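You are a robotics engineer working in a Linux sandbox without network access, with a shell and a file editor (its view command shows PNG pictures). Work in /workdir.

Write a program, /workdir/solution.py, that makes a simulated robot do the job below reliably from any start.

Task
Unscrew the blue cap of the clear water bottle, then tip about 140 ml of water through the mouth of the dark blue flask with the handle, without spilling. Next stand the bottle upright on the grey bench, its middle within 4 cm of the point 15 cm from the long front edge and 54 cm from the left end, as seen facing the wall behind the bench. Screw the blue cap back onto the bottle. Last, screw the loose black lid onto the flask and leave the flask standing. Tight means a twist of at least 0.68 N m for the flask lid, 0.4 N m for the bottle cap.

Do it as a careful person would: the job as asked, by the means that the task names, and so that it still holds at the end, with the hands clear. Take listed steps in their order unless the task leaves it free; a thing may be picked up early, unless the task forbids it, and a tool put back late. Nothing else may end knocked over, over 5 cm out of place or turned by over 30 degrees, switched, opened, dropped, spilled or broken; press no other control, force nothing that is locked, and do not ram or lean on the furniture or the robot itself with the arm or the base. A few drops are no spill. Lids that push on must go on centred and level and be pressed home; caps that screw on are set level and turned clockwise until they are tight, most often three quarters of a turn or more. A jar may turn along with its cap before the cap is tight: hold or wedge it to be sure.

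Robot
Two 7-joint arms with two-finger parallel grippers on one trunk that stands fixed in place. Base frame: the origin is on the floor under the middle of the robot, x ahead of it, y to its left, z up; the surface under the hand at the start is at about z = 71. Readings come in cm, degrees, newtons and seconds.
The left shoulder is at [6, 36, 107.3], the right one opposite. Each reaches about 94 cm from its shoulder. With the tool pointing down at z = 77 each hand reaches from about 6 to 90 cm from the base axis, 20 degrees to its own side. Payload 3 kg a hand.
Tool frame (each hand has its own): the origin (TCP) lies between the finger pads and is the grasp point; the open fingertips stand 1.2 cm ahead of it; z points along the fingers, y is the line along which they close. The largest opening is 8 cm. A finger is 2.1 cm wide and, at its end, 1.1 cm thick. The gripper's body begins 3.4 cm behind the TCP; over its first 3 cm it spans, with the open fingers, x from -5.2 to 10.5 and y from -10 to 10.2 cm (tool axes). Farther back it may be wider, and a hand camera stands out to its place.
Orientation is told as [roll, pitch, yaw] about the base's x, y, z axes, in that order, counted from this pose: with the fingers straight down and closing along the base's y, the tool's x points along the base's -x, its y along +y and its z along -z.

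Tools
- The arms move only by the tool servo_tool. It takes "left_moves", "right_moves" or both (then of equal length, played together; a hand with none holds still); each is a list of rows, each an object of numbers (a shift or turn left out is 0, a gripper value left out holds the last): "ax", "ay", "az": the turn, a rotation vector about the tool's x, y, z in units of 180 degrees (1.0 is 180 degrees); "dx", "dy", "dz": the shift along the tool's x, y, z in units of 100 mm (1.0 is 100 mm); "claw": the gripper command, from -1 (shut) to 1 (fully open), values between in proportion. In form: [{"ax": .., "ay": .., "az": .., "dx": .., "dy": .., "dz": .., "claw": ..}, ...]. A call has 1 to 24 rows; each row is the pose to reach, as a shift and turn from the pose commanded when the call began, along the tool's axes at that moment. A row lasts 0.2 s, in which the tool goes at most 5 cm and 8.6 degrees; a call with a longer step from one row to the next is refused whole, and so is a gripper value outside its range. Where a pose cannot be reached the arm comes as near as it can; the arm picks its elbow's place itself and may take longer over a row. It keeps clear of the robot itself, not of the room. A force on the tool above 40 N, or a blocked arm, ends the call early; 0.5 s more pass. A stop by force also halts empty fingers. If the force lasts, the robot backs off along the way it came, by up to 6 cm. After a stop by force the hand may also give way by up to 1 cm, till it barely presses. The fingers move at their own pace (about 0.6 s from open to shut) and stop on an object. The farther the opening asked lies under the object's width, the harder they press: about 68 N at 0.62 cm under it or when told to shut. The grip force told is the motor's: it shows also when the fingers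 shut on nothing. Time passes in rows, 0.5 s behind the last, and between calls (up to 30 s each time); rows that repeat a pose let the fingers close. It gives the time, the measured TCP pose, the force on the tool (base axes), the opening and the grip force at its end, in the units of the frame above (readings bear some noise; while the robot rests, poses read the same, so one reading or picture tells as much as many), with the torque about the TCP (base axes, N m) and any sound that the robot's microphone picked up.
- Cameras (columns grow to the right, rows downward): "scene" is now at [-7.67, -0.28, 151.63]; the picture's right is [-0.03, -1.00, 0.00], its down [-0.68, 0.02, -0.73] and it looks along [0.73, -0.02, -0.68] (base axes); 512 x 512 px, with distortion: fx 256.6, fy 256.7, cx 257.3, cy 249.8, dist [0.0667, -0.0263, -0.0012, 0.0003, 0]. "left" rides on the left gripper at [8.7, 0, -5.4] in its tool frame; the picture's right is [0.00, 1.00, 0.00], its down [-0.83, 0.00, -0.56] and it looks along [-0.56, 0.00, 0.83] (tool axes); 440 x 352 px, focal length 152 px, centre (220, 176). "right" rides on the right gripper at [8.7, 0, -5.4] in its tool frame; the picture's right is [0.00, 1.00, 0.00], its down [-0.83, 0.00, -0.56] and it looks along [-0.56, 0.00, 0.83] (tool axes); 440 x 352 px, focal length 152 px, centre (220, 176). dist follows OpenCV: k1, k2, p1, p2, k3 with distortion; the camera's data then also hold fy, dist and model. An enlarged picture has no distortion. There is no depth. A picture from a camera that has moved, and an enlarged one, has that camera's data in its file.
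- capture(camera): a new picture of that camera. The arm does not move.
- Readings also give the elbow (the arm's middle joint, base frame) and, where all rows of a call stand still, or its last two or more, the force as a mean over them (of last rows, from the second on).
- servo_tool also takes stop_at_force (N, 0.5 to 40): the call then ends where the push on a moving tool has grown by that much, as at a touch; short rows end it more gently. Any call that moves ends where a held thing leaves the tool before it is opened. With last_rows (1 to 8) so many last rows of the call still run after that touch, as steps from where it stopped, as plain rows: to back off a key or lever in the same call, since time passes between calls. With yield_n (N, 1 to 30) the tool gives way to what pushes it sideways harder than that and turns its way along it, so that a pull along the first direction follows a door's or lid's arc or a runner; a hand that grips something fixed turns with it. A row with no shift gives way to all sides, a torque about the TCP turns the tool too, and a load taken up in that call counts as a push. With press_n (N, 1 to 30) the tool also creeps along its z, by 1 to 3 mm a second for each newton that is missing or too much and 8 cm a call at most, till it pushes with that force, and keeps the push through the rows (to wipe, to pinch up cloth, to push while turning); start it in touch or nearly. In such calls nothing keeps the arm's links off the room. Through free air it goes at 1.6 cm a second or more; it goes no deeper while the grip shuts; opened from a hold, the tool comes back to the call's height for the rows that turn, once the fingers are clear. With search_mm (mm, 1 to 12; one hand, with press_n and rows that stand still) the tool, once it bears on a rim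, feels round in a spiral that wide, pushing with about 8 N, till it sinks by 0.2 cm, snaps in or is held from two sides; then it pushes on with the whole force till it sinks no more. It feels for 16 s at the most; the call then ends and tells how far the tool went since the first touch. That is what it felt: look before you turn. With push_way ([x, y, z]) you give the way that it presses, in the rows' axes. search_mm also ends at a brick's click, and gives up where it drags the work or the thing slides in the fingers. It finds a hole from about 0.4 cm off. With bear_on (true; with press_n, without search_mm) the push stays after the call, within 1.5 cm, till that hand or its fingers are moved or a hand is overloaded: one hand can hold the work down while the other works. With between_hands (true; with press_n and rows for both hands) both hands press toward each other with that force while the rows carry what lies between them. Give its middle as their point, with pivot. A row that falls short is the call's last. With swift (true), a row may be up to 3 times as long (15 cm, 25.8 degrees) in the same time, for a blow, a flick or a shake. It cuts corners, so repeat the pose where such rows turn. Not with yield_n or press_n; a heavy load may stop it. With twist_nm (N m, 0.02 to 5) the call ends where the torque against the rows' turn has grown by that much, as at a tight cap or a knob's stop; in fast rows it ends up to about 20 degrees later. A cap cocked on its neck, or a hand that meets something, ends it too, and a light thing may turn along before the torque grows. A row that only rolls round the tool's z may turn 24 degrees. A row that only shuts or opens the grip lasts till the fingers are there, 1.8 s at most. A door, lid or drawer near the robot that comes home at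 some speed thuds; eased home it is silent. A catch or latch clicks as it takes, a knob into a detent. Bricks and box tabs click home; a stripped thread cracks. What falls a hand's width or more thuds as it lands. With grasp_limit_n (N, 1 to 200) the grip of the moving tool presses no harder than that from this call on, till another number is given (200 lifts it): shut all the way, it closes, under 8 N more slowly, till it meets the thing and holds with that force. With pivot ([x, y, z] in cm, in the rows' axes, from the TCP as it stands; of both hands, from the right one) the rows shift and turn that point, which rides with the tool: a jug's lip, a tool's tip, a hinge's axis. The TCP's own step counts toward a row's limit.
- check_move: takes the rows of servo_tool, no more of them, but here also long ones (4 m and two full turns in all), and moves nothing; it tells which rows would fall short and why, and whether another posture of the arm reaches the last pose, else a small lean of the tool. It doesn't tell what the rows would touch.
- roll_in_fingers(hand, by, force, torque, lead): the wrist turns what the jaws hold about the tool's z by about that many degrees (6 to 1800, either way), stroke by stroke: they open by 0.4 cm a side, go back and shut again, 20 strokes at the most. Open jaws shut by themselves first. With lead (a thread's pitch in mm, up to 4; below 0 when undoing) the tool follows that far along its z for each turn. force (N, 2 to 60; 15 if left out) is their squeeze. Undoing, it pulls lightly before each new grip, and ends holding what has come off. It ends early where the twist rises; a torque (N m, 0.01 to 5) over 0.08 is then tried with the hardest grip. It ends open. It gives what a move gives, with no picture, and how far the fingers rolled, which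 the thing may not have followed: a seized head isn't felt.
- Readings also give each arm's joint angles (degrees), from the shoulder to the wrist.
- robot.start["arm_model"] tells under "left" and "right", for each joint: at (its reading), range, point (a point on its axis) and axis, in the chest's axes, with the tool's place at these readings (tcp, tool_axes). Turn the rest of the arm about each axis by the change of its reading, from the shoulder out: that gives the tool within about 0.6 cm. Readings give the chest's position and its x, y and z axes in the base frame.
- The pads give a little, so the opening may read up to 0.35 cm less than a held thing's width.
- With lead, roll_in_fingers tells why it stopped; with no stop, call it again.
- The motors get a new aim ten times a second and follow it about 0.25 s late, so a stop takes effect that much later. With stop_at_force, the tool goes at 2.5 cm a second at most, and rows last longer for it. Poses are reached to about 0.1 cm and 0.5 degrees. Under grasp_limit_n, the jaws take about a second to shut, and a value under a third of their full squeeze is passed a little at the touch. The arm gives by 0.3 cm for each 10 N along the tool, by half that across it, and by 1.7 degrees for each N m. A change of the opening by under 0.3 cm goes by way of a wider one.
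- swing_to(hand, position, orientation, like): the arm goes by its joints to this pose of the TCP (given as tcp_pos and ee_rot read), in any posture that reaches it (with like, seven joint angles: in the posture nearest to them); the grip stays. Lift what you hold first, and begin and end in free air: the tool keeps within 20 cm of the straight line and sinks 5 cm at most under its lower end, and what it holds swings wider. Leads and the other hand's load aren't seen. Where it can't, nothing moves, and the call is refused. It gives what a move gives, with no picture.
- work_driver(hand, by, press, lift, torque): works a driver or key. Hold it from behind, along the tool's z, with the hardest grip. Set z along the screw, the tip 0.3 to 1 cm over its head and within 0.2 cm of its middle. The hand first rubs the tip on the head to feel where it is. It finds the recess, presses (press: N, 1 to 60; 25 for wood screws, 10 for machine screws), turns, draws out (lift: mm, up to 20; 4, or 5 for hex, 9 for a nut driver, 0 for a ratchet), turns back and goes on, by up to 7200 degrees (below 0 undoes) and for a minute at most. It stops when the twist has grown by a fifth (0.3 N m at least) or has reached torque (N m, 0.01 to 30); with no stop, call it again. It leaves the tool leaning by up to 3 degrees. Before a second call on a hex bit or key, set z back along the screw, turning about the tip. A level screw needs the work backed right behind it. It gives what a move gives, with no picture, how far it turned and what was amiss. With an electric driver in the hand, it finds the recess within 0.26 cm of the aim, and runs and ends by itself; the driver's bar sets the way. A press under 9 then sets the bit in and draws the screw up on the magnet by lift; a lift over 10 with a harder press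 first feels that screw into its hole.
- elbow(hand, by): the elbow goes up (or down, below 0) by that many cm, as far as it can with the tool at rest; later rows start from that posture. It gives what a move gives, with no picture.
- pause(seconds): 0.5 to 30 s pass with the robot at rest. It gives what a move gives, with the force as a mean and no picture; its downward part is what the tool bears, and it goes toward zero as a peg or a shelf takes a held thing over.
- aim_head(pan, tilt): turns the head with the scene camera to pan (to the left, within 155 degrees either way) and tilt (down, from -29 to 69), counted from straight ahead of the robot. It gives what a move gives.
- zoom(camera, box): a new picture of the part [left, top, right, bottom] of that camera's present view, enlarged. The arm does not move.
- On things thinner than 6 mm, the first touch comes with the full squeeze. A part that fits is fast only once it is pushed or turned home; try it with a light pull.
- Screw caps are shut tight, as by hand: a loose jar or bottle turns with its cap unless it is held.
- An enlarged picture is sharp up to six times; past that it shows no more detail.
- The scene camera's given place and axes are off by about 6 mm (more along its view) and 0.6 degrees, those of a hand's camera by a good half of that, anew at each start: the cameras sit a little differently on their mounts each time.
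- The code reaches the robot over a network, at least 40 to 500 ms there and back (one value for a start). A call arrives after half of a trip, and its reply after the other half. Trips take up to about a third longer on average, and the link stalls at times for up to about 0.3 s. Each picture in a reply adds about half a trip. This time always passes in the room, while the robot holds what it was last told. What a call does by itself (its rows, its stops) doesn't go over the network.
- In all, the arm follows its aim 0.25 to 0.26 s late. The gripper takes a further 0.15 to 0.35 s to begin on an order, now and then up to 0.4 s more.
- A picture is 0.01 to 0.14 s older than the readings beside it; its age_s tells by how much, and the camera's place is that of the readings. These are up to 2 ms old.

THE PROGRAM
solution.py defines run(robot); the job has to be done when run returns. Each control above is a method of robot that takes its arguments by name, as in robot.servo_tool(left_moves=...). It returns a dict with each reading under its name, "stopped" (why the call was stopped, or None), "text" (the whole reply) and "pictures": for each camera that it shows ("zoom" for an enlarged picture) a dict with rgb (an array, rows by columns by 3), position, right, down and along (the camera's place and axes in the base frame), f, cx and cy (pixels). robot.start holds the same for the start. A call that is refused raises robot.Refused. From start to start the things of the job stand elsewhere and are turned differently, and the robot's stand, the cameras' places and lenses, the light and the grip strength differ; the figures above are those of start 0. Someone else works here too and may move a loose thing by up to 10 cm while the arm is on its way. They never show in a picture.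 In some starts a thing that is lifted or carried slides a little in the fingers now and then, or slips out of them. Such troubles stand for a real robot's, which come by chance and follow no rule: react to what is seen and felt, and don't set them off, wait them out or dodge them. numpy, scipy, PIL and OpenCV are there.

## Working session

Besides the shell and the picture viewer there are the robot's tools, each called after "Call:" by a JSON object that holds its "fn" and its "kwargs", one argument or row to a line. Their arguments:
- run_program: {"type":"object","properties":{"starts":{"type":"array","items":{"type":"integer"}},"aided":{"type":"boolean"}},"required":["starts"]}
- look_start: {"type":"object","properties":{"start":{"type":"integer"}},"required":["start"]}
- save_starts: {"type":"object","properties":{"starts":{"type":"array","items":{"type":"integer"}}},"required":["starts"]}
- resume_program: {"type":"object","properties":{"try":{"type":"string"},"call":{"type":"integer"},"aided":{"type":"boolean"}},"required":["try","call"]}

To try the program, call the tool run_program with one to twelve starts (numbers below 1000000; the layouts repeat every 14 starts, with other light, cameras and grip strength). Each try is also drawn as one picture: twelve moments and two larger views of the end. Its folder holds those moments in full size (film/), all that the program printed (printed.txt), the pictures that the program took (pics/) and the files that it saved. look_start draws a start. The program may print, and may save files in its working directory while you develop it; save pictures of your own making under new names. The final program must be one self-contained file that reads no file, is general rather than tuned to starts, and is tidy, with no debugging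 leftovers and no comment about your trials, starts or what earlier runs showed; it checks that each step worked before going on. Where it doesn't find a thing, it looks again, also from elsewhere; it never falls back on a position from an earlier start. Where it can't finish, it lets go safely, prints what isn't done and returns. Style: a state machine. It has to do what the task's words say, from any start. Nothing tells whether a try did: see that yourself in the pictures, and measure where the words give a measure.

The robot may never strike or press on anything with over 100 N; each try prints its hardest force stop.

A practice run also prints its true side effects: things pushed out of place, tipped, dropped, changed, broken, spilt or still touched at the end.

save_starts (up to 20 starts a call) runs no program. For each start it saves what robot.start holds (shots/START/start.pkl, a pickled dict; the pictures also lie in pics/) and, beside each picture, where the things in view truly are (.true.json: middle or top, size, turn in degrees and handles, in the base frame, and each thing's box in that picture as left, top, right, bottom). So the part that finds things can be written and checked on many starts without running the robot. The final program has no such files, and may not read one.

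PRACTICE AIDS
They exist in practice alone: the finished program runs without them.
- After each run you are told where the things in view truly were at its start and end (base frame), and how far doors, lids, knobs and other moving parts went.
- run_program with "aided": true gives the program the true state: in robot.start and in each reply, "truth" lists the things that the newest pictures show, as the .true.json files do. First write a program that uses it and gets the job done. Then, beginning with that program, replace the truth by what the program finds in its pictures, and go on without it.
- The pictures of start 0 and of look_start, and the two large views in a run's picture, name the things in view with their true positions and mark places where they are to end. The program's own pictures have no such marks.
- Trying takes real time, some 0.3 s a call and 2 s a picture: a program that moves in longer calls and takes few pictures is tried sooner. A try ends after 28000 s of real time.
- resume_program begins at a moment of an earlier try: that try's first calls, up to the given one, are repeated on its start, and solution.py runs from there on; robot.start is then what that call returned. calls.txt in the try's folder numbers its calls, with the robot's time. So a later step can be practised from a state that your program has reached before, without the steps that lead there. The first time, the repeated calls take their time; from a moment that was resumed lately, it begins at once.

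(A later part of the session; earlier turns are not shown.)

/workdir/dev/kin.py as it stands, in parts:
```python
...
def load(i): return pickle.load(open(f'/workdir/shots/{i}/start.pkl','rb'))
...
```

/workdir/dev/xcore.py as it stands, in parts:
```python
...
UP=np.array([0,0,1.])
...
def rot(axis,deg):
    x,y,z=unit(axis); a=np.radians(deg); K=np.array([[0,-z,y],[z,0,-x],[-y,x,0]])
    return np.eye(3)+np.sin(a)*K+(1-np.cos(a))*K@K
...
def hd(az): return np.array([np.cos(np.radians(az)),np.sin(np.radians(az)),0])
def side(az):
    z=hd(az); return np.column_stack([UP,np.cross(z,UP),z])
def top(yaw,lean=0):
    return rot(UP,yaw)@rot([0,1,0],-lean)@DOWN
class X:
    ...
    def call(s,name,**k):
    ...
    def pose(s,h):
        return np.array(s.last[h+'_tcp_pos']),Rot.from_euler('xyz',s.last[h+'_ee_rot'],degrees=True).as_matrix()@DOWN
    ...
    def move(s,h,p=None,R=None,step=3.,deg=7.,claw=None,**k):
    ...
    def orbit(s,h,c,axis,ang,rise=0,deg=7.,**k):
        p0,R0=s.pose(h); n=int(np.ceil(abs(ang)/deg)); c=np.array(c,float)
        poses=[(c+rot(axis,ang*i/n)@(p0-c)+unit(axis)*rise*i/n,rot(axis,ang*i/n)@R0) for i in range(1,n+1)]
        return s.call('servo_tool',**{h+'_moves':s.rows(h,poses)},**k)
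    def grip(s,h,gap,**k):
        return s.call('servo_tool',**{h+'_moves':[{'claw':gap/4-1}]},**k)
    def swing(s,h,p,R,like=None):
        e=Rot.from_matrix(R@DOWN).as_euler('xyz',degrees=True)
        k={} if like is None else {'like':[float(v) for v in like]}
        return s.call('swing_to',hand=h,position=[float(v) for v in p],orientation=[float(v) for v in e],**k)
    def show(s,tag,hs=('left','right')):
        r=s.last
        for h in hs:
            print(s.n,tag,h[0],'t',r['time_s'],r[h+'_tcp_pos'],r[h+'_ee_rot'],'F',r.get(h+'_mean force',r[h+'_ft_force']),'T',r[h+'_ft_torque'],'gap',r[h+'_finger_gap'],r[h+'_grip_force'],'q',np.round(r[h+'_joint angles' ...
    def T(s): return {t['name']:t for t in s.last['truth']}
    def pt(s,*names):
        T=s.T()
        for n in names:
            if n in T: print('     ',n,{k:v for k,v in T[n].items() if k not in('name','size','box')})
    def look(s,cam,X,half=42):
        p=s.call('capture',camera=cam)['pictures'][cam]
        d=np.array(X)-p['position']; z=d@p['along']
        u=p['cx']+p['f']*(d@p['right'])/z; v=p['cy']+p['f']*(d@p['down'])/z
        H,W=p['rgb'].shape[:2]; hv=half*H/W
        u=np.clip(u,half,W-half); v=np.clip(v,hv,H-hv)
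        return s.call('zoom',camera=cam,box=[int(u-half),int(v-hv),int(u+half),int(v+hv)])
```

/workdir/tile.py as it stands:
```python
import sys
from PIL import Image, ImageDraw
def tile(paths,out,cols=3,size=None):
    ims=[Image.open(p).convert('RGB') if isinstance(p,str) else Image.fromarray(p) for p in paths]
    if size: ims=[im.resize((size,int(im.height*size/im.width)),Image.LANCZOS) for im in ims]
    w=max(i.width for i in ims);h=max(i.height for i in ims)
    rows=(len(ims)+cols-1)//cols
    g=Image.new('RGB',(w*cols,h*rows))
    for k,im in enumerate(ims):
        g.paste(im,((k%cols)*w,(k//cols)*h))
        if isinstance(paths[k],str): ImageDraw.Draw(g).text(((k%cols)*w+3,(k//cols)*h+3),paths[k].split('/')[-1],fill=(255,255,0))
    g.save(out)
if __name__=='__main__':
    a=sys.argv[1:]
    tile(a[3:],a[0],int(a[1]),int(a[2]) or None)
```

View /tmp/t.png

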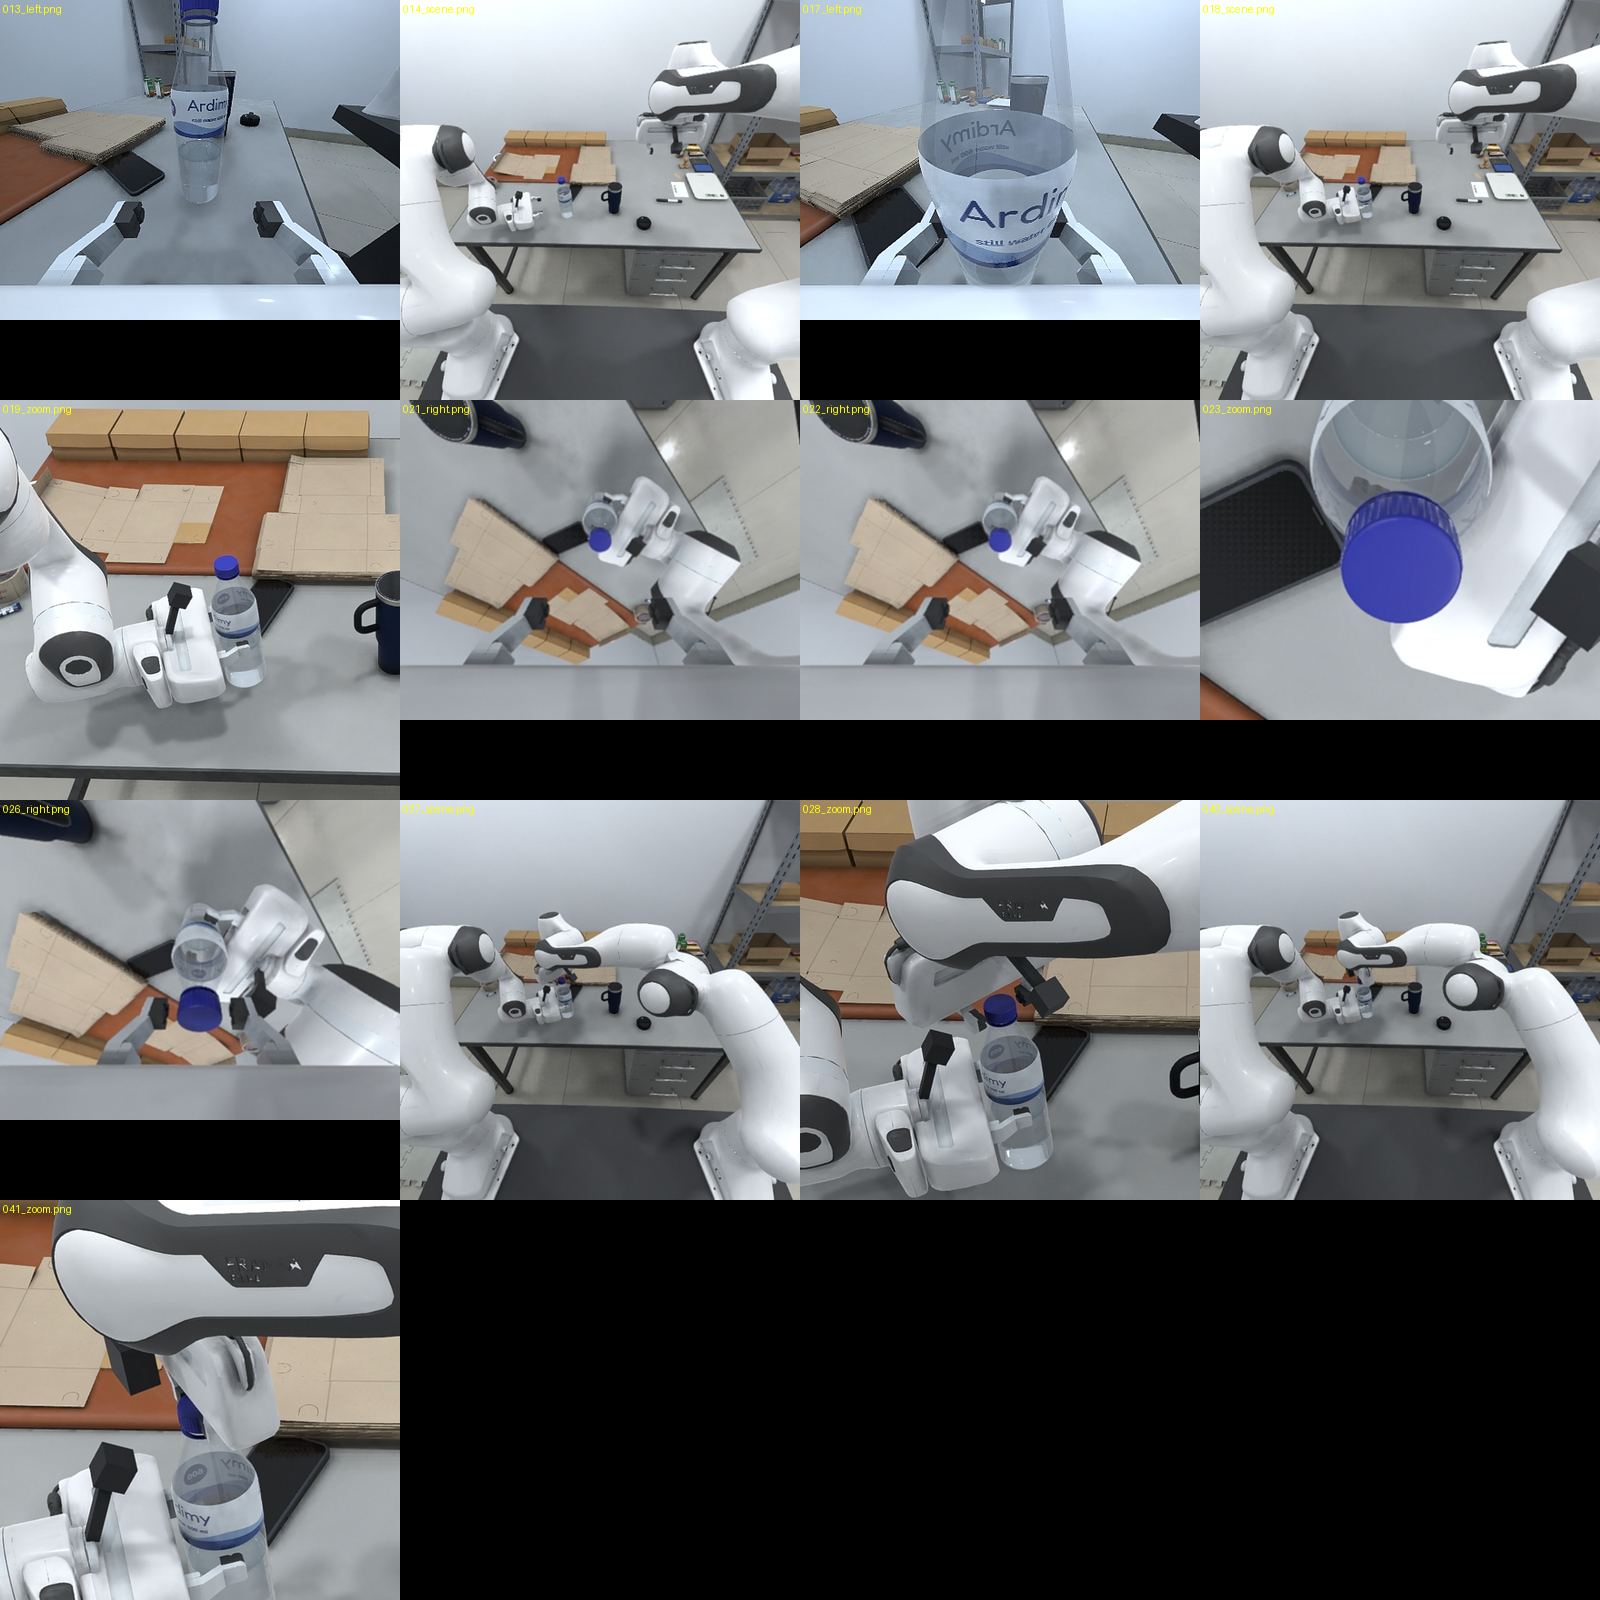

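```bash
cd /workdir/dev; cat > e2.py <<'E'
def run(robot):
    x=X(robot); x.call('pause',seconds=0.5)
    C=x.pose('right')[0]
    def s(tag):
        r=x.last; T=x.T().get('bottle cap',{})
        print(x.n,tag,r['right_tcp_pos'],r['right_ee_rot'][2],'F',r['right_ft_force'],'T',r['right_ft_torque'][2],'q7',r['right_joint angles'][6],T.get('yaw'),T.get('foot_top_z'),T.get('tilt'))
    x.call('capture',camera='scene')
    x.move('right',C+[0,0,0.15]); s('pull')
    for i in range(4):
        x.orbit('right',C,UP,30,rise=0.3*30/360,deg=7); s('turn')
    for k in range(2):
        x.grip('right',4.4); s('open')
        x.orbit('right',C,UP,-300,deg=20); s('back')
        x.grip('right',0,grasp_limit_n=30); s('shut')
        p=x.pose('right')[0]
        x.move('right',p+[0,0,0.15]); s('pull')
        for i in range(10):
            x.orbit('right',C,UP,30,rise=0.3*30/360,deg=7); s('turn')
        p=x.pose('right')[0]
        r=x.move('right',p+[0,0,2],step=0.2,stop_at_force=6); s('lift')
        if not r['stopped']: break
    x.move('right',x.pose('right')[0]+[0,0,3]); 
    x.look('scene',C,42); x.look('right',x.pose('right')[0],60)
    x.move('right',x.pose('right')[0]+[0,0,5]); 
    x.look('scene',C,42); x.look('right',C,60)
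    x.move('left',x.pose('left')[0]+[0,0,3],step=1)
    for k in range(4): x.call('pause',seconds=15); x.show('weigh',['left'])
    x.pt('water bottle','bottle cap')
E
cat xcore.py e2.py > ../solution.py
```

```text
(no output)
```

Call:
{"fn": "resume_program", "kwargs": {
  "try": "004_start6",
  "call": 33,
  "aided": true
}}

```text
start 6: the program ran to its end; ended at 168 s after 37 calls; force stops 0; side effects: water bottle is still touched; water bottle/cap is still touched; picture: runs/005_start6/film.png
truly, at the start (base frame, cm): water bottle middle [60.1, 20.2, 82.5], turned 142.0 degrees; flask middle [61.9, -1.8, 79.5], turned 117.0 degrees; bench front top [55.0, 4.0, 71.0], turned -90.0 degrees; bottle cap middle [60.1, 20.2, 93.6], turned 142.0 degrees; flask lid middle [54.0, -17.9, 72.8], turned -90.0 degrees
truly, at the end (base frame, cm): water bottle middle [60.0, 20.0, 85.5], turned 143.0 degrees; flask middle [61.9, -1.8, 79.5], turned 117.0 degrees; bench front top [55.0, 4.0, 71.0], turned -90.0 degrees; bottle cap middle [60.4, 20.4, 104.1], turned -77.0 degrees; mobile phone middle [75.3, 20.0, 71.5], turned -20.0 degrees; left front corner flap tab middle [83.4, 16.6, 74.1], turned to -0.0 degrees (shut 0.0, open 60.0); left front corner flap middle [85.0, 18.2, 74.2], turned to 3.6 degrees (shut 0.0, open 90.0); left front corner flap middle [85.2, 18.7, 74.0], turned to 1.1 degrees (shut 0.0, open 90.0); front wall middle [85.0, 8.2, 74.0], turned to 0.0 degrees (shut 0.0, open 90.0); left side wall front tab middle [89.8, 19.9, 74.2], turned to -0.0 degrees (shut 0.0, open 60.0); right front corner flap tab middle [83.6, -0.3, 74.0], turned to 0.1 degrees (shut 0.0, open 60.0); right front corner flap middle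 [85.2, -1.8, 74.0], turned to 0.0 degrees (shut 0.0, open 90.0); left side wall middle [93.8, 18.2, 74.1], turned to 2.5 degrees (shut 0.0, open 90.0); left side wall middle [93.9, 18.6, 73.9], turned to 0.5 degrees (shut 0.0, open 90.0); box blank middle [93.9, 8.2, 74.0], turned -179.0 degrees; left side wall rear tab middle [97.8, 19.9, 74.2], turned to -0.0 degrees (shut 0.0, open 60.0)
truly, parts that move: left front corner flap turns from 0 (shut) to 90 (open) degrees: 3.6 at the start, 3.6 to 3.6 on the way, 3.6 at the end; left front corner flap turns from 0 (shut) to 90 (open) degrees: 3.6 at the start, 3.6 to 3.6 on the way, 3.6 at the end; left side wall turns from 0 (shut) to 90 (open) degrees: 2.2 at the start, 2.2 to 2.2 on the way, 2.2 at the end; front wall turns from 0 (shut) to 90 (open) degrees: 0 at the start, 0 to 0 on the way, 0 at the end; left front corner flap turns from 0 (shut) to 90 (open) degrees: 178.2 at the start, 178.2 to 178.2 on the way, 178.2 at the end; left side wall turns from 0 (shut) to 90 (open) degrees: 2.5 at the start, 2.5 to 2.5 on the way, 2.5 at the end; left back corner flap turns from 0 (shut) to 90 (open) degrees: 0.1 at the start, 0.1 to 0.1 on the way, 0.1 at the end; front wall turns from 0 (shut) to 90 (open) degrees: -0 at the start, -0 to -0 on the way, -0 at the end
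8.0 [93.1, 94.5] 0
5 turn [60.02, 20.15, 94.23] -174.8 F [0.5, -0.5, -1.9] T 0.02 q7 -127.9 -78.0 [93.1, 94.5] 0
6 turn [60.01, 20.13, 94.26] -145.0 F [-0.5, 1.1, -3.2] T -0.03 q7 -156.8 -49.0 [93.1, 94.5] 0
7 turn [60.02, 20.16, 94.3] -115.0 F [-0.2, -0.1, -3.7] T 0.06 q7 -186.0 -19.0 [93.2, 94.6] 0
8 open [60.02, 20.11, 94.39] -115.0 F [-0.2, -0.1, -0.4] T 0.01 q7 -185.9 -17.0 [93.2, 94.6] 0
9 back [59.98, 20.03, 94.4] -55.0 F [-0.1, 0.4, 0.5] T 0.0 q7 101.1 -17.0 [93.2, 94.6] 0
10 shut [60.0, 20.03, 94.41] -55.0 F [0.2, -0.2, -0.1] T 0.02 q7 101.1 -17.0 [93.2, 94.6] 0
11 pull [59.99, 20.03, 94.45] -55.0 F [0.2, 0.4, -2.1] T 0.01 q7 101.1 -17.0 [93.2, 94.6] 0
12 turn [60.0, 20.02, 94.52] -25.2 F [0.8, 1.7, -3.5] T -0.02 q7 72.8 13.0 [93.3, 94.7] 1
13 turn [60.1, 19.98, 94.51] 5.2 F [0.4, 1.6, -1.8] T 0.01 q7 43.6 43.0 [93.2, 94.7] 0
14 turn [60.17, 20.01, 94.79] 35.0 F [1.0, 1.7, 0.1] T -0.03 q7 15.3 73.0 [93.5, 95.0] 0
15 turn [60.2, 20.15, 94.77] 65.1 F [-1.2, 1.1, 0.2] T 0.0 q7 -13.5 103.0 [93.5, 94.9] 0
16 turn [60.13, 20.17, 94.78] 95.0 F [-2.4, 1.7, -0.1] T -0.03 q7 -41.3 133.0 [93.5, 94.9] 0
17 turn [60.07, 20.18, 94.75] 125.3 F [-0.5, 1.2, -0.9] T 0.03 q7 -70.3 164.0 [93.5, 94.9] 0
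18 turn [60.07, 20.08, 94.71] 155.1 F [-2.0, 0.8, 0.9] T 0.02 q7 -99.1 -167.0 [93.5, 94.9] 0
19 turn [60.11, 20.04, 94.73] -174.6 F [-1.6, -1.5, 0.1] T 0.03 q7 -128.4 -136.0 [93.5, 94.9] 0
20 turn [60.09, 20.09, 94.7] -144.9 F [0.0, 0.0, -0.9] T 0.02 q7 -157.2 -107.0 [93.4, 94.9] 1
21 turn [60.08, 20.13, 94.8] -114.8 F [0.1, -0.9, -0.5] T -0.03 q7 -186.3 -77.0 [93.6, 95.0] 1
22 lift [60.2, 20.21, 96.82] -114.9 F [0.8, 0.3, 0.1] T -0.01 q7 -186.9 -77.0 [95.6, 97.0] 1
34 weigh l t 120.6 [59.88, 20.38, 84.04] [-132.2, 89.9, -22.1] F [0.0, -0.04, -2.61] T [0.01, -0.01, 0.0] gap 6.14 27.5 q [-15  39  11 125 102  80  14]
35 weigh l t 136.3 [59.88, 20.38, 84.04] [-132.8, 89.9, -22.6] F [0.01, 0.0, -2.55] T [0.02, -0.01, 0.0] gap 6.14 27.1 q [-15  39  11 125 102  80  14]
36 weigh l t 151.9 [59.88, 20.38, 84.04] [-132.1, 89.9, -22.0] F [-0.03, 0.08, -2.59] T [0.02, 0.01, -0.04] gap 6.14 27.0 q [-15  39  11 125 102  80  14]
37 weigh l t 167.6 [59.88, 20.38, 84.05] [-132.3, 89.9, -22.2] F [0.03, -0.01, -2.59] T [0.03, 0.03, -0.03] gap 6.14 26.6 q [-15  39  11 125 102  80  14]
      water bottle {'centre': [60.0, 20.0, 85.5], 'yaw': 143.0, 'tilt': 1, 'foot_top_z': [74.0, 97.1]}
      bottle cap {'centre': [60.4, 20.4, 104.1], 'yaw': -77.0, 'tilt': 1, 'foot_top_z': [103.4, 104.9]}
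```

```bash
cd /workdir; ls runs/005_start6/pics/*.png; python3 tile.py /tmp/t.png 2 600 runs/005_start6/pics/*zoom.png
```

```text
runs/005_start6/pics/043_zoom.png
runs/005_start6/pics/045_scene.png
runs/005_start6/pics/073_scene.png
runs/005_start6/pics/074_zoom.png
runs/005_start6/pics/075_right.png
runs/005_start6/pics/076_zoom.png
runs/005_start6/pics/078_scene.png
runs/005_start6/pics/079_zoom.png
runs/005_start6/pics/080_right.png
runs/005_start6/pics/081_zoom.png
```

View /tmp/t.png

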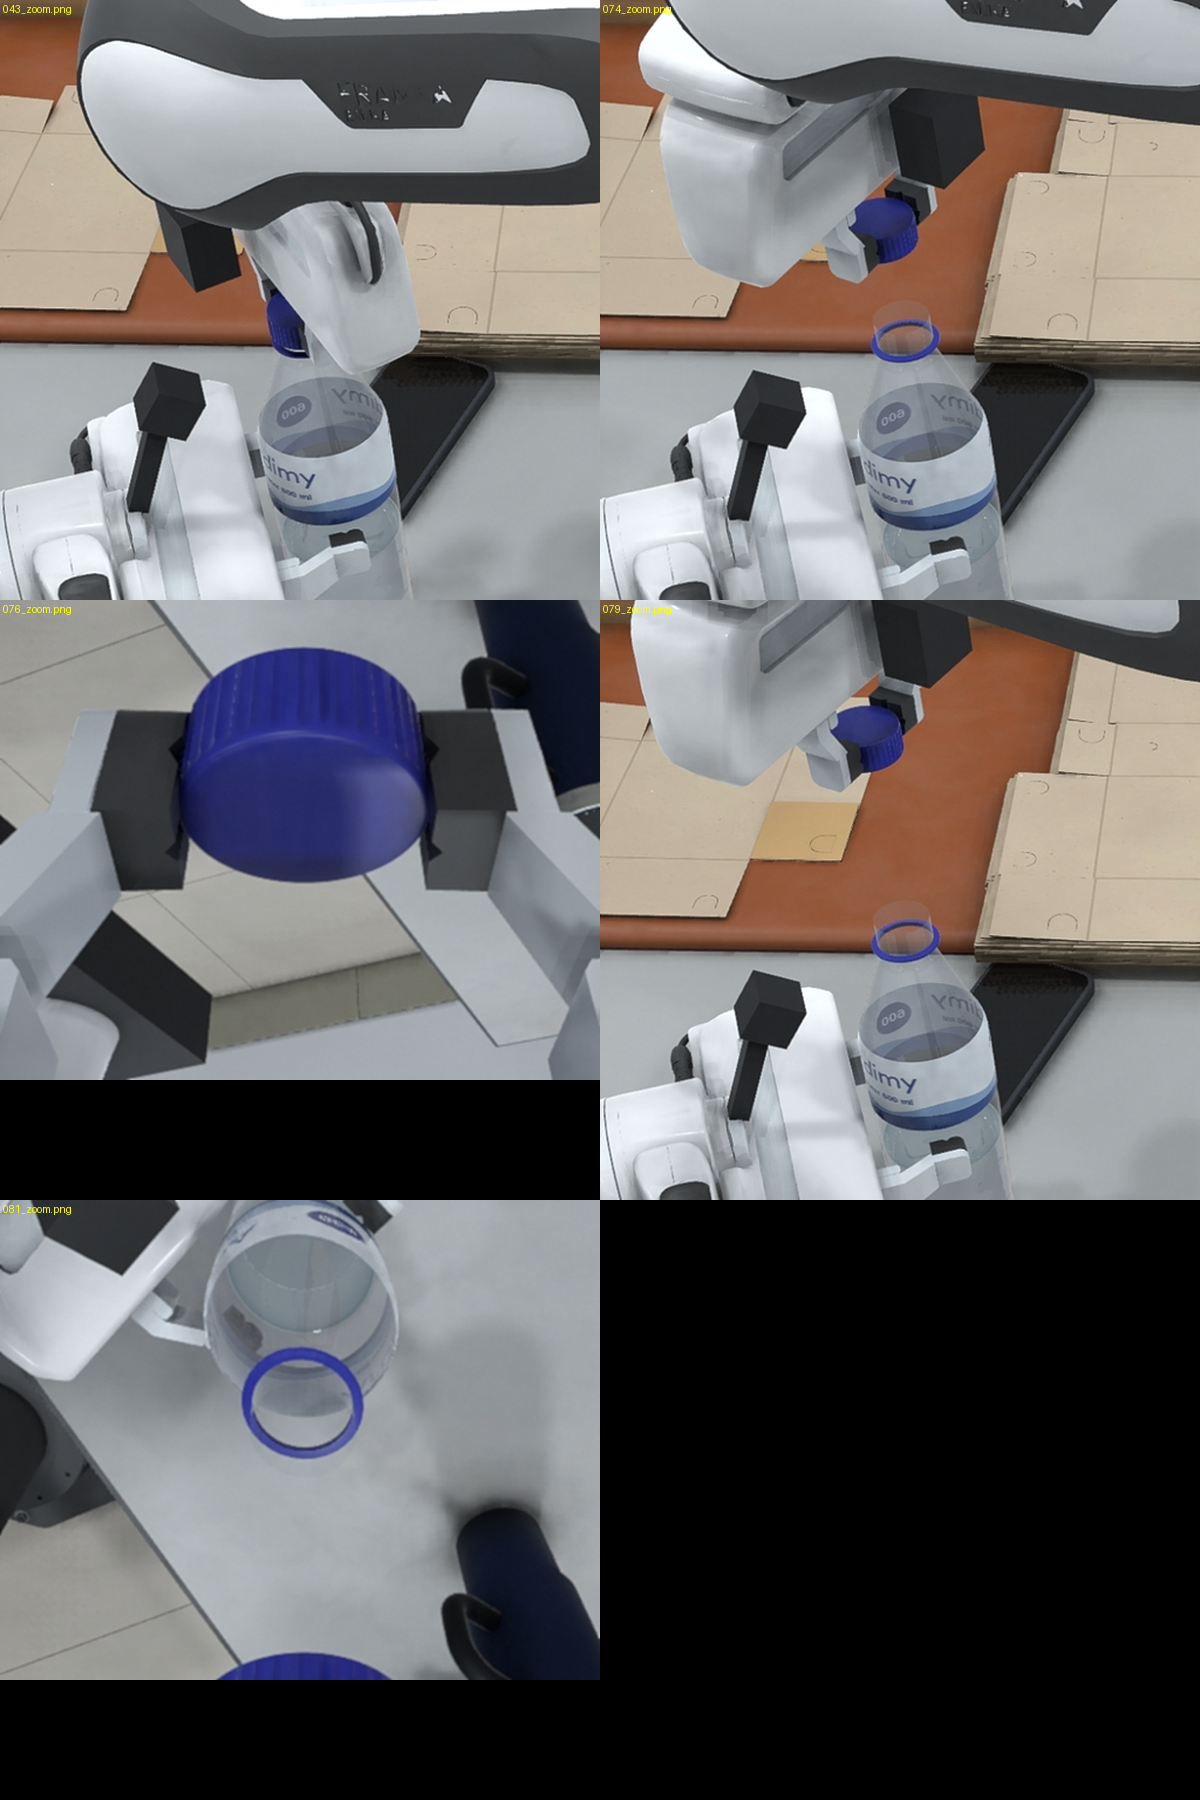

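```bash
cd /workdir/dev; tail -3 ../runs/005_start6/calls.txt; python3 -c "
import json,numpy as np
p=json.load(open('/workdir/runs/003_start6/pics/009_zoom.json'))
d=np.array(p['along'])+np.array(p['right'])*(228-p['cx'])/p['f']+np.array(p['down'])*(251-p['cy'])/p['f']
print(np.array(p['position'])+d*(88-p['position'][2])/d[2])
"
cat > e3.py <<'E'
def run(robot):
    x=X(robot); x.call('pause',seconds=0.5)
    F=np.array([61.9,-1.8,88.])
    x.swing('right',[52,-14,102],top(60,30)); x.show('r',['right'])
    az=-40; d=hd(az-90); z=hd(az)
    def pose(t,back,h):
        R=rot(z,t)@side(az)
        lip=F-d*back+UP*h
        return lip-R@np.array([13,0,0.3])-rot(z,t)@d*1.25,R
    p=x.pose('left')[0]; x.move('left',[p[0],p[1],90])
    x.move('left',*pose(50,6,9),step=1.5,deg=4); x.show('50',['left'])
    x.call('pause',seconds=10); x.show('w',['left'])
    x.move('left',*pose(70,2,4),step=1,deg=2); x.show('70',['left'])
    x.move('left',*pose(78,1,2.3),step=1,deg=2); x.show('78',['left'])
    x.look('scene',F+[0,5,0],42); x.look('right',F,60); x.call('capture',camera='left')
    for t in np.arange(78,93,1.):
        x.move('left',*pose(t,1,2.3)); 
        if t in (86,88): x.look('right',F,60)
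        ws=[]
        for k in range(3):
            r=x.call('pause',seconds=4); ws.append(r['left_mean force'][2])
        print(x.n,t,round(np.degrees(np.arccos(x.pose('left')[1][2,0])),2),ws,r['left_finger_gap'],r['left_grip_force'],x.T().get('water bottle',{}).get('tilt'))
        if np.mean(ws[1:])>-1.25: break
    x.look('scene',F+[0,5,0],42)
    x.move('left',*pose(70,2,4),step=1,deg=2)
    x.move('left',*pose(50,6,9),step=1.5,deg=4)
    x.call('pause',seconds=30); x.show('w',['left'])
    x.move('left',[57,20,84],side(-70),step=1.5,deg=4)
    x.call('pause',seconds=30); x.show('w',['left'])
    x.pt('water bottle','flask')
    x.look('scene',[57,20,84],42)
E
cat xcore.py e3.py > ../solution.py
```

```text
68 136.3 s pause
69 151.9 s pause
70 167.6 s pause
[62.63414756 -3.93266066 88.        ]
```

```bash
cd /workdir/dev; sed -i 's/F=np.array(\[61.9,-1.8,88.\])/F=np.array([62.85,-3.67,88.])/' e3.py; cat xcore.py e3.py > ../solution.py
```

```text
(no output)
```

Call:
{"fn": "resume_program", "kwargs": {
  "try": "005_start6",
  "call": 70,
  "aided": true
}}

```text
start 6: the program crashed; ended at 167 s after 2 calls; force stops 0; side effects: water bottle is still touched; water bottle/cap is still touched; picture: runs/006_start6/film.png
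truly, at the start (base frame, cm): water bottle middle [60.1, 20.2, 82.5], turned 142.0 degrees; flask middle [61.9, -1.8, 79.5], turned 117.0 degrees; bench front top [55.0, 4.0, 71.0], turned -90.0 degrees; bottle cap middle [60.1, 20.2, 93.6], turned 142.0 degrees; flask lid middle [54.0, -17.9, 72.8], turned -90.0 degrees
truly, at the end (base frame, cm): water bottle middle [60.0, 20.0, 85.5], turned 143.0 degrees; flask middle [61.9, -1.8, 79.5], turned 117.0 degrees; bench front top [55.0, 4.0, 71.0], turned -90.0 degrees; bottle cap middle [60.3, 20.3, 104.1], turned -78.0 degrees; mobile phone middle [75.3, 20.0, 71.5], turned -20.0 degrees; left front corner flap tab middle [83.4, 16.6, 74.1], turned to -0.0 degrees (shut 0.0, open 60.0); left front corner flap middle [85.0, 18.2, 74.2], turned to 3.6 degrees (shut 0.0, open 90.0); left front corner flap middle [85.2, 18.7, 74.0], turned to 1.1 degrees (shut 0.0, open 90.0); front wall middle [85.0, 8.2, 74.0], turned to 0.0 degrees (shut 0.0, open 90.0); left side wall front tab middle [89.8, 19.9, 74.2], turned to -0.0 degrees (shut 0.0, open 60.0); right front corner flap tab middle [83.6, -0.3, 74.0], turned to 0.1 degrees (shut 0.0, open 60.0); right front corner flap middle [85.2, -1.8, 74.0], turned to 0.0 degrees (shut 0.0, open 90.0); left side wall middle [93.8, 18.2, 74.1], turned to 2.5 degrees (shut 0.0, open 90.0); left side wall middle [93.9, 18.6, 73.9], turned to 0.5 degrees (shut 0.0, open 90.0); box blank middle [93.9, 8.2, 74.0], turned -179.0 degrees; left side wall rear tab middle [97.8, 19.9, 74.2], turned to -0.0 degrees (shut 0.0, open 60.0)
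truly, parts that move: left front corner flap tab turns from 0 (shut) to 60 (open) degrees: -0 at the start, -0 to -0 on the way, -0 at the end; left front corner flap turns from 0 (shut) to 90 (open) degrees: 3.6 at the start, 3.6 to 3.6 on the way, 3.6 at the end; left front corner flap turns from 0 (shut) to 90 (open) degrees: 1.1 at the start, 1.1 to 1.1 on the way, 1.1 at the end; front wall turns from 0 (shut) to 90 (open) degrees: 0 at the start, 0 to 0 on the way, 0 at the end; left side wall front tab turns from 0 (shut) to 60 (open) degrees: -0 at the start, -0 to -0 on the way, -0 at the end; right front corner flap turns from 0 (shut) to 90 (open) degrees: 0 at the start, 0 to 0 on the way, 0 at the end; left side wall turns from 0 (shut) to 90 (open) degrees: 2.5 at the start, 2.5 to 2.5 on the way, 2.5 at the end; left side wall front tab turns from 0 (shut) to 60 (open) degrees: -0 at the start, -0 to -0 on the way, -0 at the end
Traceback (most recent call last):
  File "solution.py", line 75, in run
    x.swing('right',[52,-14,102],top(60,30)); x.show('r',['right'])
    ~~~~~~~^^^^^^^^^^^^^^^^^^^^^^^^^^^^^^^^^
  File "solution.py", line 55, in swing
    return s.call('swing_to',hand=h,position=[float(v) for v in p],orientation=[float(v) for v in e],**k)
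           ~~~~~~^^^^^^^^^^^^^^^^^^^^^^^^^^^^^^^^^^^^^^^^^^^^^^^^^^^^^^^^^^^^^^^^^^^^^^^^^^^^^^^^^^^^^^^^
  File "solution.py", line 19, in call
    r=getattr(s.r,name)(**k); s.n+=1
Refused: it found no way there; nothing moved
```

```bash
cd /workdir/dev; python3 - <<'E'
s=open('e3.py').read()
s=s.replace("x.swing('right',[52,-14,102],top(60,30));","x.orbit('right',x.pose('right')[0],UP,-180,deg=20); x.move('right',[55,-16,106],top(60,20));")
open('e3.py','w').write(s)
E
cat xcore.py e3.py > ../solution.py
```

```text
(no output)
```

Call:
{"fn": "resume_program", "kwargs": {
  "try": "005_start6",
  "call": 70,
  "aided": true
}}

```text
start 6: the program ran to its end; ended at 489 s after 86 calls; force stops 0; side effects: water bottle is still touched; water bottle/cap is still touched; picture: runs/007_start6/film.png
truly, at the start (base frame, cm): water bottle middle [60.1, 20.2, 82.5], turned 142.0 degrees; flask middle [61.9, -1.8, 79.5], turned 117.0 degrees; bench front top [55.0, 4.0, 71.0], turned -90.0 degrees; bottle cap middle [60.1, 20.2, 93.6], turned 142.0 degrees; flask lid middle [54.0, -17.9, 72.8], turned -90.0 degrees
truly, at the end (base frame, cm): water bottle middle [57.1, 19.6, 85.5], turned 143.0 degrees; flask middle [61.9, -1.8, 79.5], turned 117.0 degrees; bench front top [55.0, 4.0, 71.0], turned -90.0 degrees; bottle cap middle [55.0, -15.8, 105.4], turned 99.0 degrees; mobile phone middle [75.3, 20.0, 71.5], turned -20.0 degrees; left front corner flap tab middle [83.4, 16.6, 74.1], turned to -0.0 degrees (shut 0.0, open 60.0); left front corner flap middle [85.0, 18.2, 74.2], turned to 3.6 degrees (shut 0.0, open 90.0); left front corner flap middle [85.2, 18.7, 74.0], turned to 1.1 degrees (shut 0.0, open 90.0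); front wall middle [85.0, 8.7, 73.9], turned to 0.0 degrees (shut 0.0, open 90.0); front wall middle [85.0, 8.2, 74.0], turned to 0.0 degrees (shut 0.0, open 90.0); flask lid middle [54.0, -17.9, 72.8], turned -90.0 degrees; left side wall front tab middle [89.8, 19.9, 74.2], turned to -0.0 degrees (shut 0.0, open 60.0); right front corner flap tab middle [83.6, -0.3, 74.0], turned to 0.1 degrees (shut 0.0, open 60.0); right front corner flap middle [85.0, -1.3, 73.9], turned to 0.0 degrees (shut 0.0, open 90.0); right front corner flap middle [85.2, -1.8, 74.0], turned to 0.0 degrees (shut 0.0, open 90.0); left side wall front tab middle [86.8, 40.8, 72.6], turned to -0.0 degrees (shut 0.0, open 60.0)
truly, parts that move: left front corner flap tab turns from 0 (shut) to 60 (open) degrees: -0 at the start, -0 to -0 on the way, -0 at the end; left front corner flap turns from 0 (shut) to 90 (open) degrees: 3.6 at the start, 3.6 to 3.6 on the way, 3.6 at the end; left front corner flap turns from 0 (shut) to 90 (open) degrees: 1.1 at the start, 1.1 to 1.1 on the way, 1.1 at the end; front wall turns from 0 (shut) to 90 (open) degrees: 0 at the start, 0 to 0 on the way, 0 at the end; left side wall front tab turns from 0 (shut) to 60 (open) degrees: -0 at the start, -0 to -0 on the way, -0 at the end; right front corner flap tab turns from 0 (shut) to 60 (open) degrees: 0.1 at the start, 0.1 to 0.1 on the way, 0.1 at the end; right front corner flap turns from 0 (shut) to 90 (open) degrees: 0 at the start, 0 to 0 on the way, 0 at the end; left side wall turns from 0 (shut) to 90 (open) degrees: 2.5 at the start, 2.5 to 2.5 on the way, 2.5 at the end
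3 r r t 173.2 [54.9, -15.87, 105.91] [0.3, -19.8, 59.9] F [0.1, 0.3, -0.9] T [0.0, -0.01, -0.01] gap 3.18 25.2 q [-10 -10  29 134  27  42 -59]
5 50 l t 177.9 [73.67, 9.36, 89.71] [-90.4, 40.5, 49.8] F [-0.9, 0.5, -3.6] T [-0.06, 0.04, -0.03] gap 6.14 27.7 q [  2  40  15 110 149  59 -43]
6 w l t 188.6 [73.65, 9.36, 89.64] [-90.3, 39.9, 49.8] F [0.03, 0.06, -2.51] T [-0.05, 0.1, 0.0] gap 6.15 26.8 q [  2  40  15 110 149  59 -43]
7 70 l t 191.3 [72.0, 7.77, 88.64] [-90.1, 20.2, 50.0] F [0.9, 0.1, -2.5] T [-0.05, 0.09, 0.01] gap 6.16 27.2 q [  7  39  12 113 153  61 -64]
8 78 l t 192.9 [71.51, 7.19, 88.84] [-89.9, 12.0, 49.9] F [-1.5, 1.0, -1.3] T [-0.03, 0.08, 0.03] gap 6.16 27.3 q [  9  38  10 113 154  61 -72]
17 78.0 78.0 [-2.53, -2.64, -2.53] 6.16 27.1 78
21 79.0 78.9 [-2.64, -2.64, -2.64] 6.16 28.1 78
25 80.0 79.9 [-2.55, -2.57, -2.59] 6.16 27.7 79
29 81.0 81.2 [-2.69, -2.58, -2.53] 6.14 27.4 81
33 82.0 82.2 [-2.52, -2.61, -2.52] 6.14 27.3 82
37 83.0 82.8 [-2.5, -2.65, -2.55] 6.14 27.3 82
41 84.0 84.2 [-2.51, -2.52, -2.7] 6.14 26.9 84
45 85.0 85.1 [-2.53, -2.61, -2.59] 6.14 27.3 85
51 86.0 85.7 [-2.58, -2.48, -2.69] 6.14 27.6 85
55 87.0 87.1 [-2.54, -2.44, -2.63] 6.14 27.0 87
61 88.0 88.1 [-2.39, -2.31, -2.5] 6.14 26.7 88
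65 89.0 88.8 [-2.44, -2.34, -2.35] 6.14 26.8 88
69 90.0 89.8 [-2.21, -1.96, -2.03] 6.14 26.5 89
73 91.0 91.3 [-1.88, -1.78, -1.65] 6.13 26.2 91
77 92.0 92.0 [-1.63, -1.61, -1.62] 6.13 25.9 92
82 w l t 453.9 [73.34, 9.41, 89.56] [-89.7, 40.2, 50.3] F [0.02, 0.0, -1.51] T [-0.01, 0.05, 0.0] gap 6.13 26.0 q [  2  39  15 111 150  58 -43]
84 w l t 488.3 [57.0, 19.99, 83.99] [-93.3, 89.7, 16.5] F [-0.07, -0.01, -1.48] T [0.0, -0.01, 0.01] gap 6.13 25.9 q [-14  37  10 130 102  81  12]
      water bottle {'centre': [57.1, 19.6, 85.5], 'yaw': 143.0, 'tilt': 0, 'foot_top_z': [73.9, 97.0]}
      flask {'centre': [61.9, -1.8, 79.5], 'yaw': 117.0, 'tilt': 0, 'foot_top_z': [71.0, 88.0]}
```

```bash
cd /workdir; python3 tile.py /tmp/t.png 3 480 $(ls runs/007_start6/pics/*zoom.png) $(ls runs/007_start6/pics/*left.png)
```

```text
(no output)
```

View /tmp/t.png

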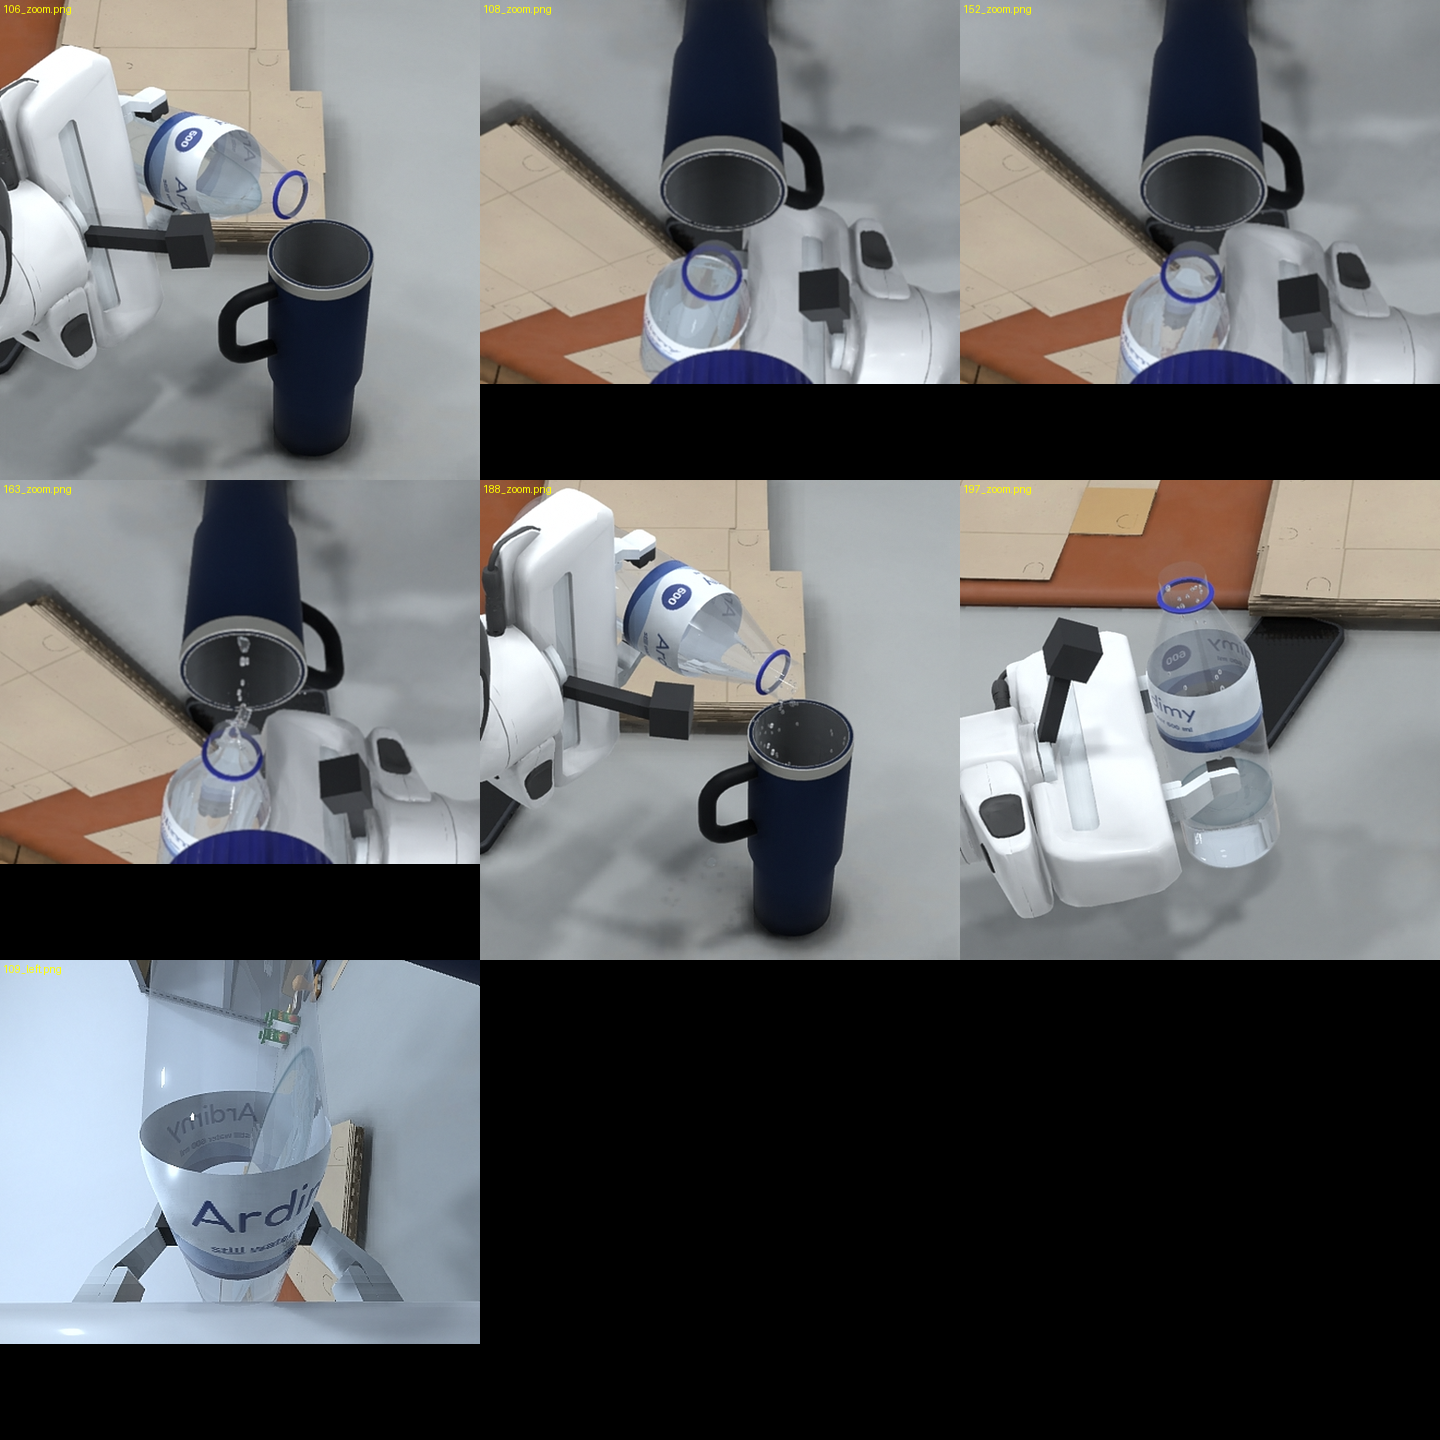

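```bash
cd /workdir; ls -la --time-style=full-iso runs/ runs/007_start6 runs/006_start6 runs/005_start6 dev/e*.py| cut -c30-; python3 -c "
from PIL import Image
a=Image.open('runs/007_start6/pics/188_zoom.png').crop((130,170,450,512)).resize((960,1026),Image.LANCZOS); a.save('/tmp/t.png')"
```

```text
 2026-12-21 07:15:59.066121230 +0000 dev/e1.py
 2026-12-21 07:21:26.854121230 +0000 dev/e2.py
 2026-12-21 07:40:23.619727860 +0000 dev/e3.py



 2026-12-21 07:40:44.678121230 +0000 .
 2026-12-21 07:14:45.874121230 +0000 ..
 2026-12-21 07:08:17.754121230 +0000 002_start4
 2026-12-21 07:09:56.022121230 +0000 003_start6
 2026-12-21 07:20:51.850121230 +0000 004_start6
 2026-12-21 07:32:07.326121230 +0000 005_start6
 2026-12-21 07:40:10.570121230 +0000 006_start6
 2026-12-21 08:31:41.886121230 +0000 007_start6



096 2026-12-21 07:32:07.326121230 +0000 .
096 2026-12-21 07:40:44.678121230 +0000 ..
332 1970-01-01 00:00:00.000000000 +0000 calls.txt
096 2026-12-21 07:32:07.274121230 +0000 film
708 1970-01-01 00:00:00.000000000 +0000 film.png
096 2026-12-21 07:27:44.337765114 +0000 pics
665 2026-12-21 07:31:07.654121230 +0000 printed.txt
204 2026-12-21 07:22:17.427948270 +0000 solution.py



096 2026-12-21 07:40:10.570121230 +0000 .
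096 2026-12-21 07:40:44.678121230 +0000 ..
344 1970-01-01 00:00:00.000000000 +0000 calls.txt
096 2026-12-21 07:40:10.550121230 +0000 film
014 1970-01-01 00:00:00.000000000 +0000 film.png
970 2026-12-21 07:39:24.114121230 +0000 printed.txt
372 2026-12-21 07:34:16.602649171 +0000 solution.py



096 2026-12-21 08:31:41.886121230 +0000 .
096 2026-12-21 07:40:44.678121230 +0000 ..
979 1970-01-01 00:00:00.000000000 +0000 calls.txt
096 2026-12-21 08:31:41.846121230 +0000 film
592 1970-01-01 00:00:00.000000000 +0000 film.png
096 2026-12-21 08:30:13.252424574 +0000 pics
924 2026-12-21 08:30:08.554191660 +0000 printed.txt
423 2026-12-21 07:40:44.682121230 +0000 solution.py
```

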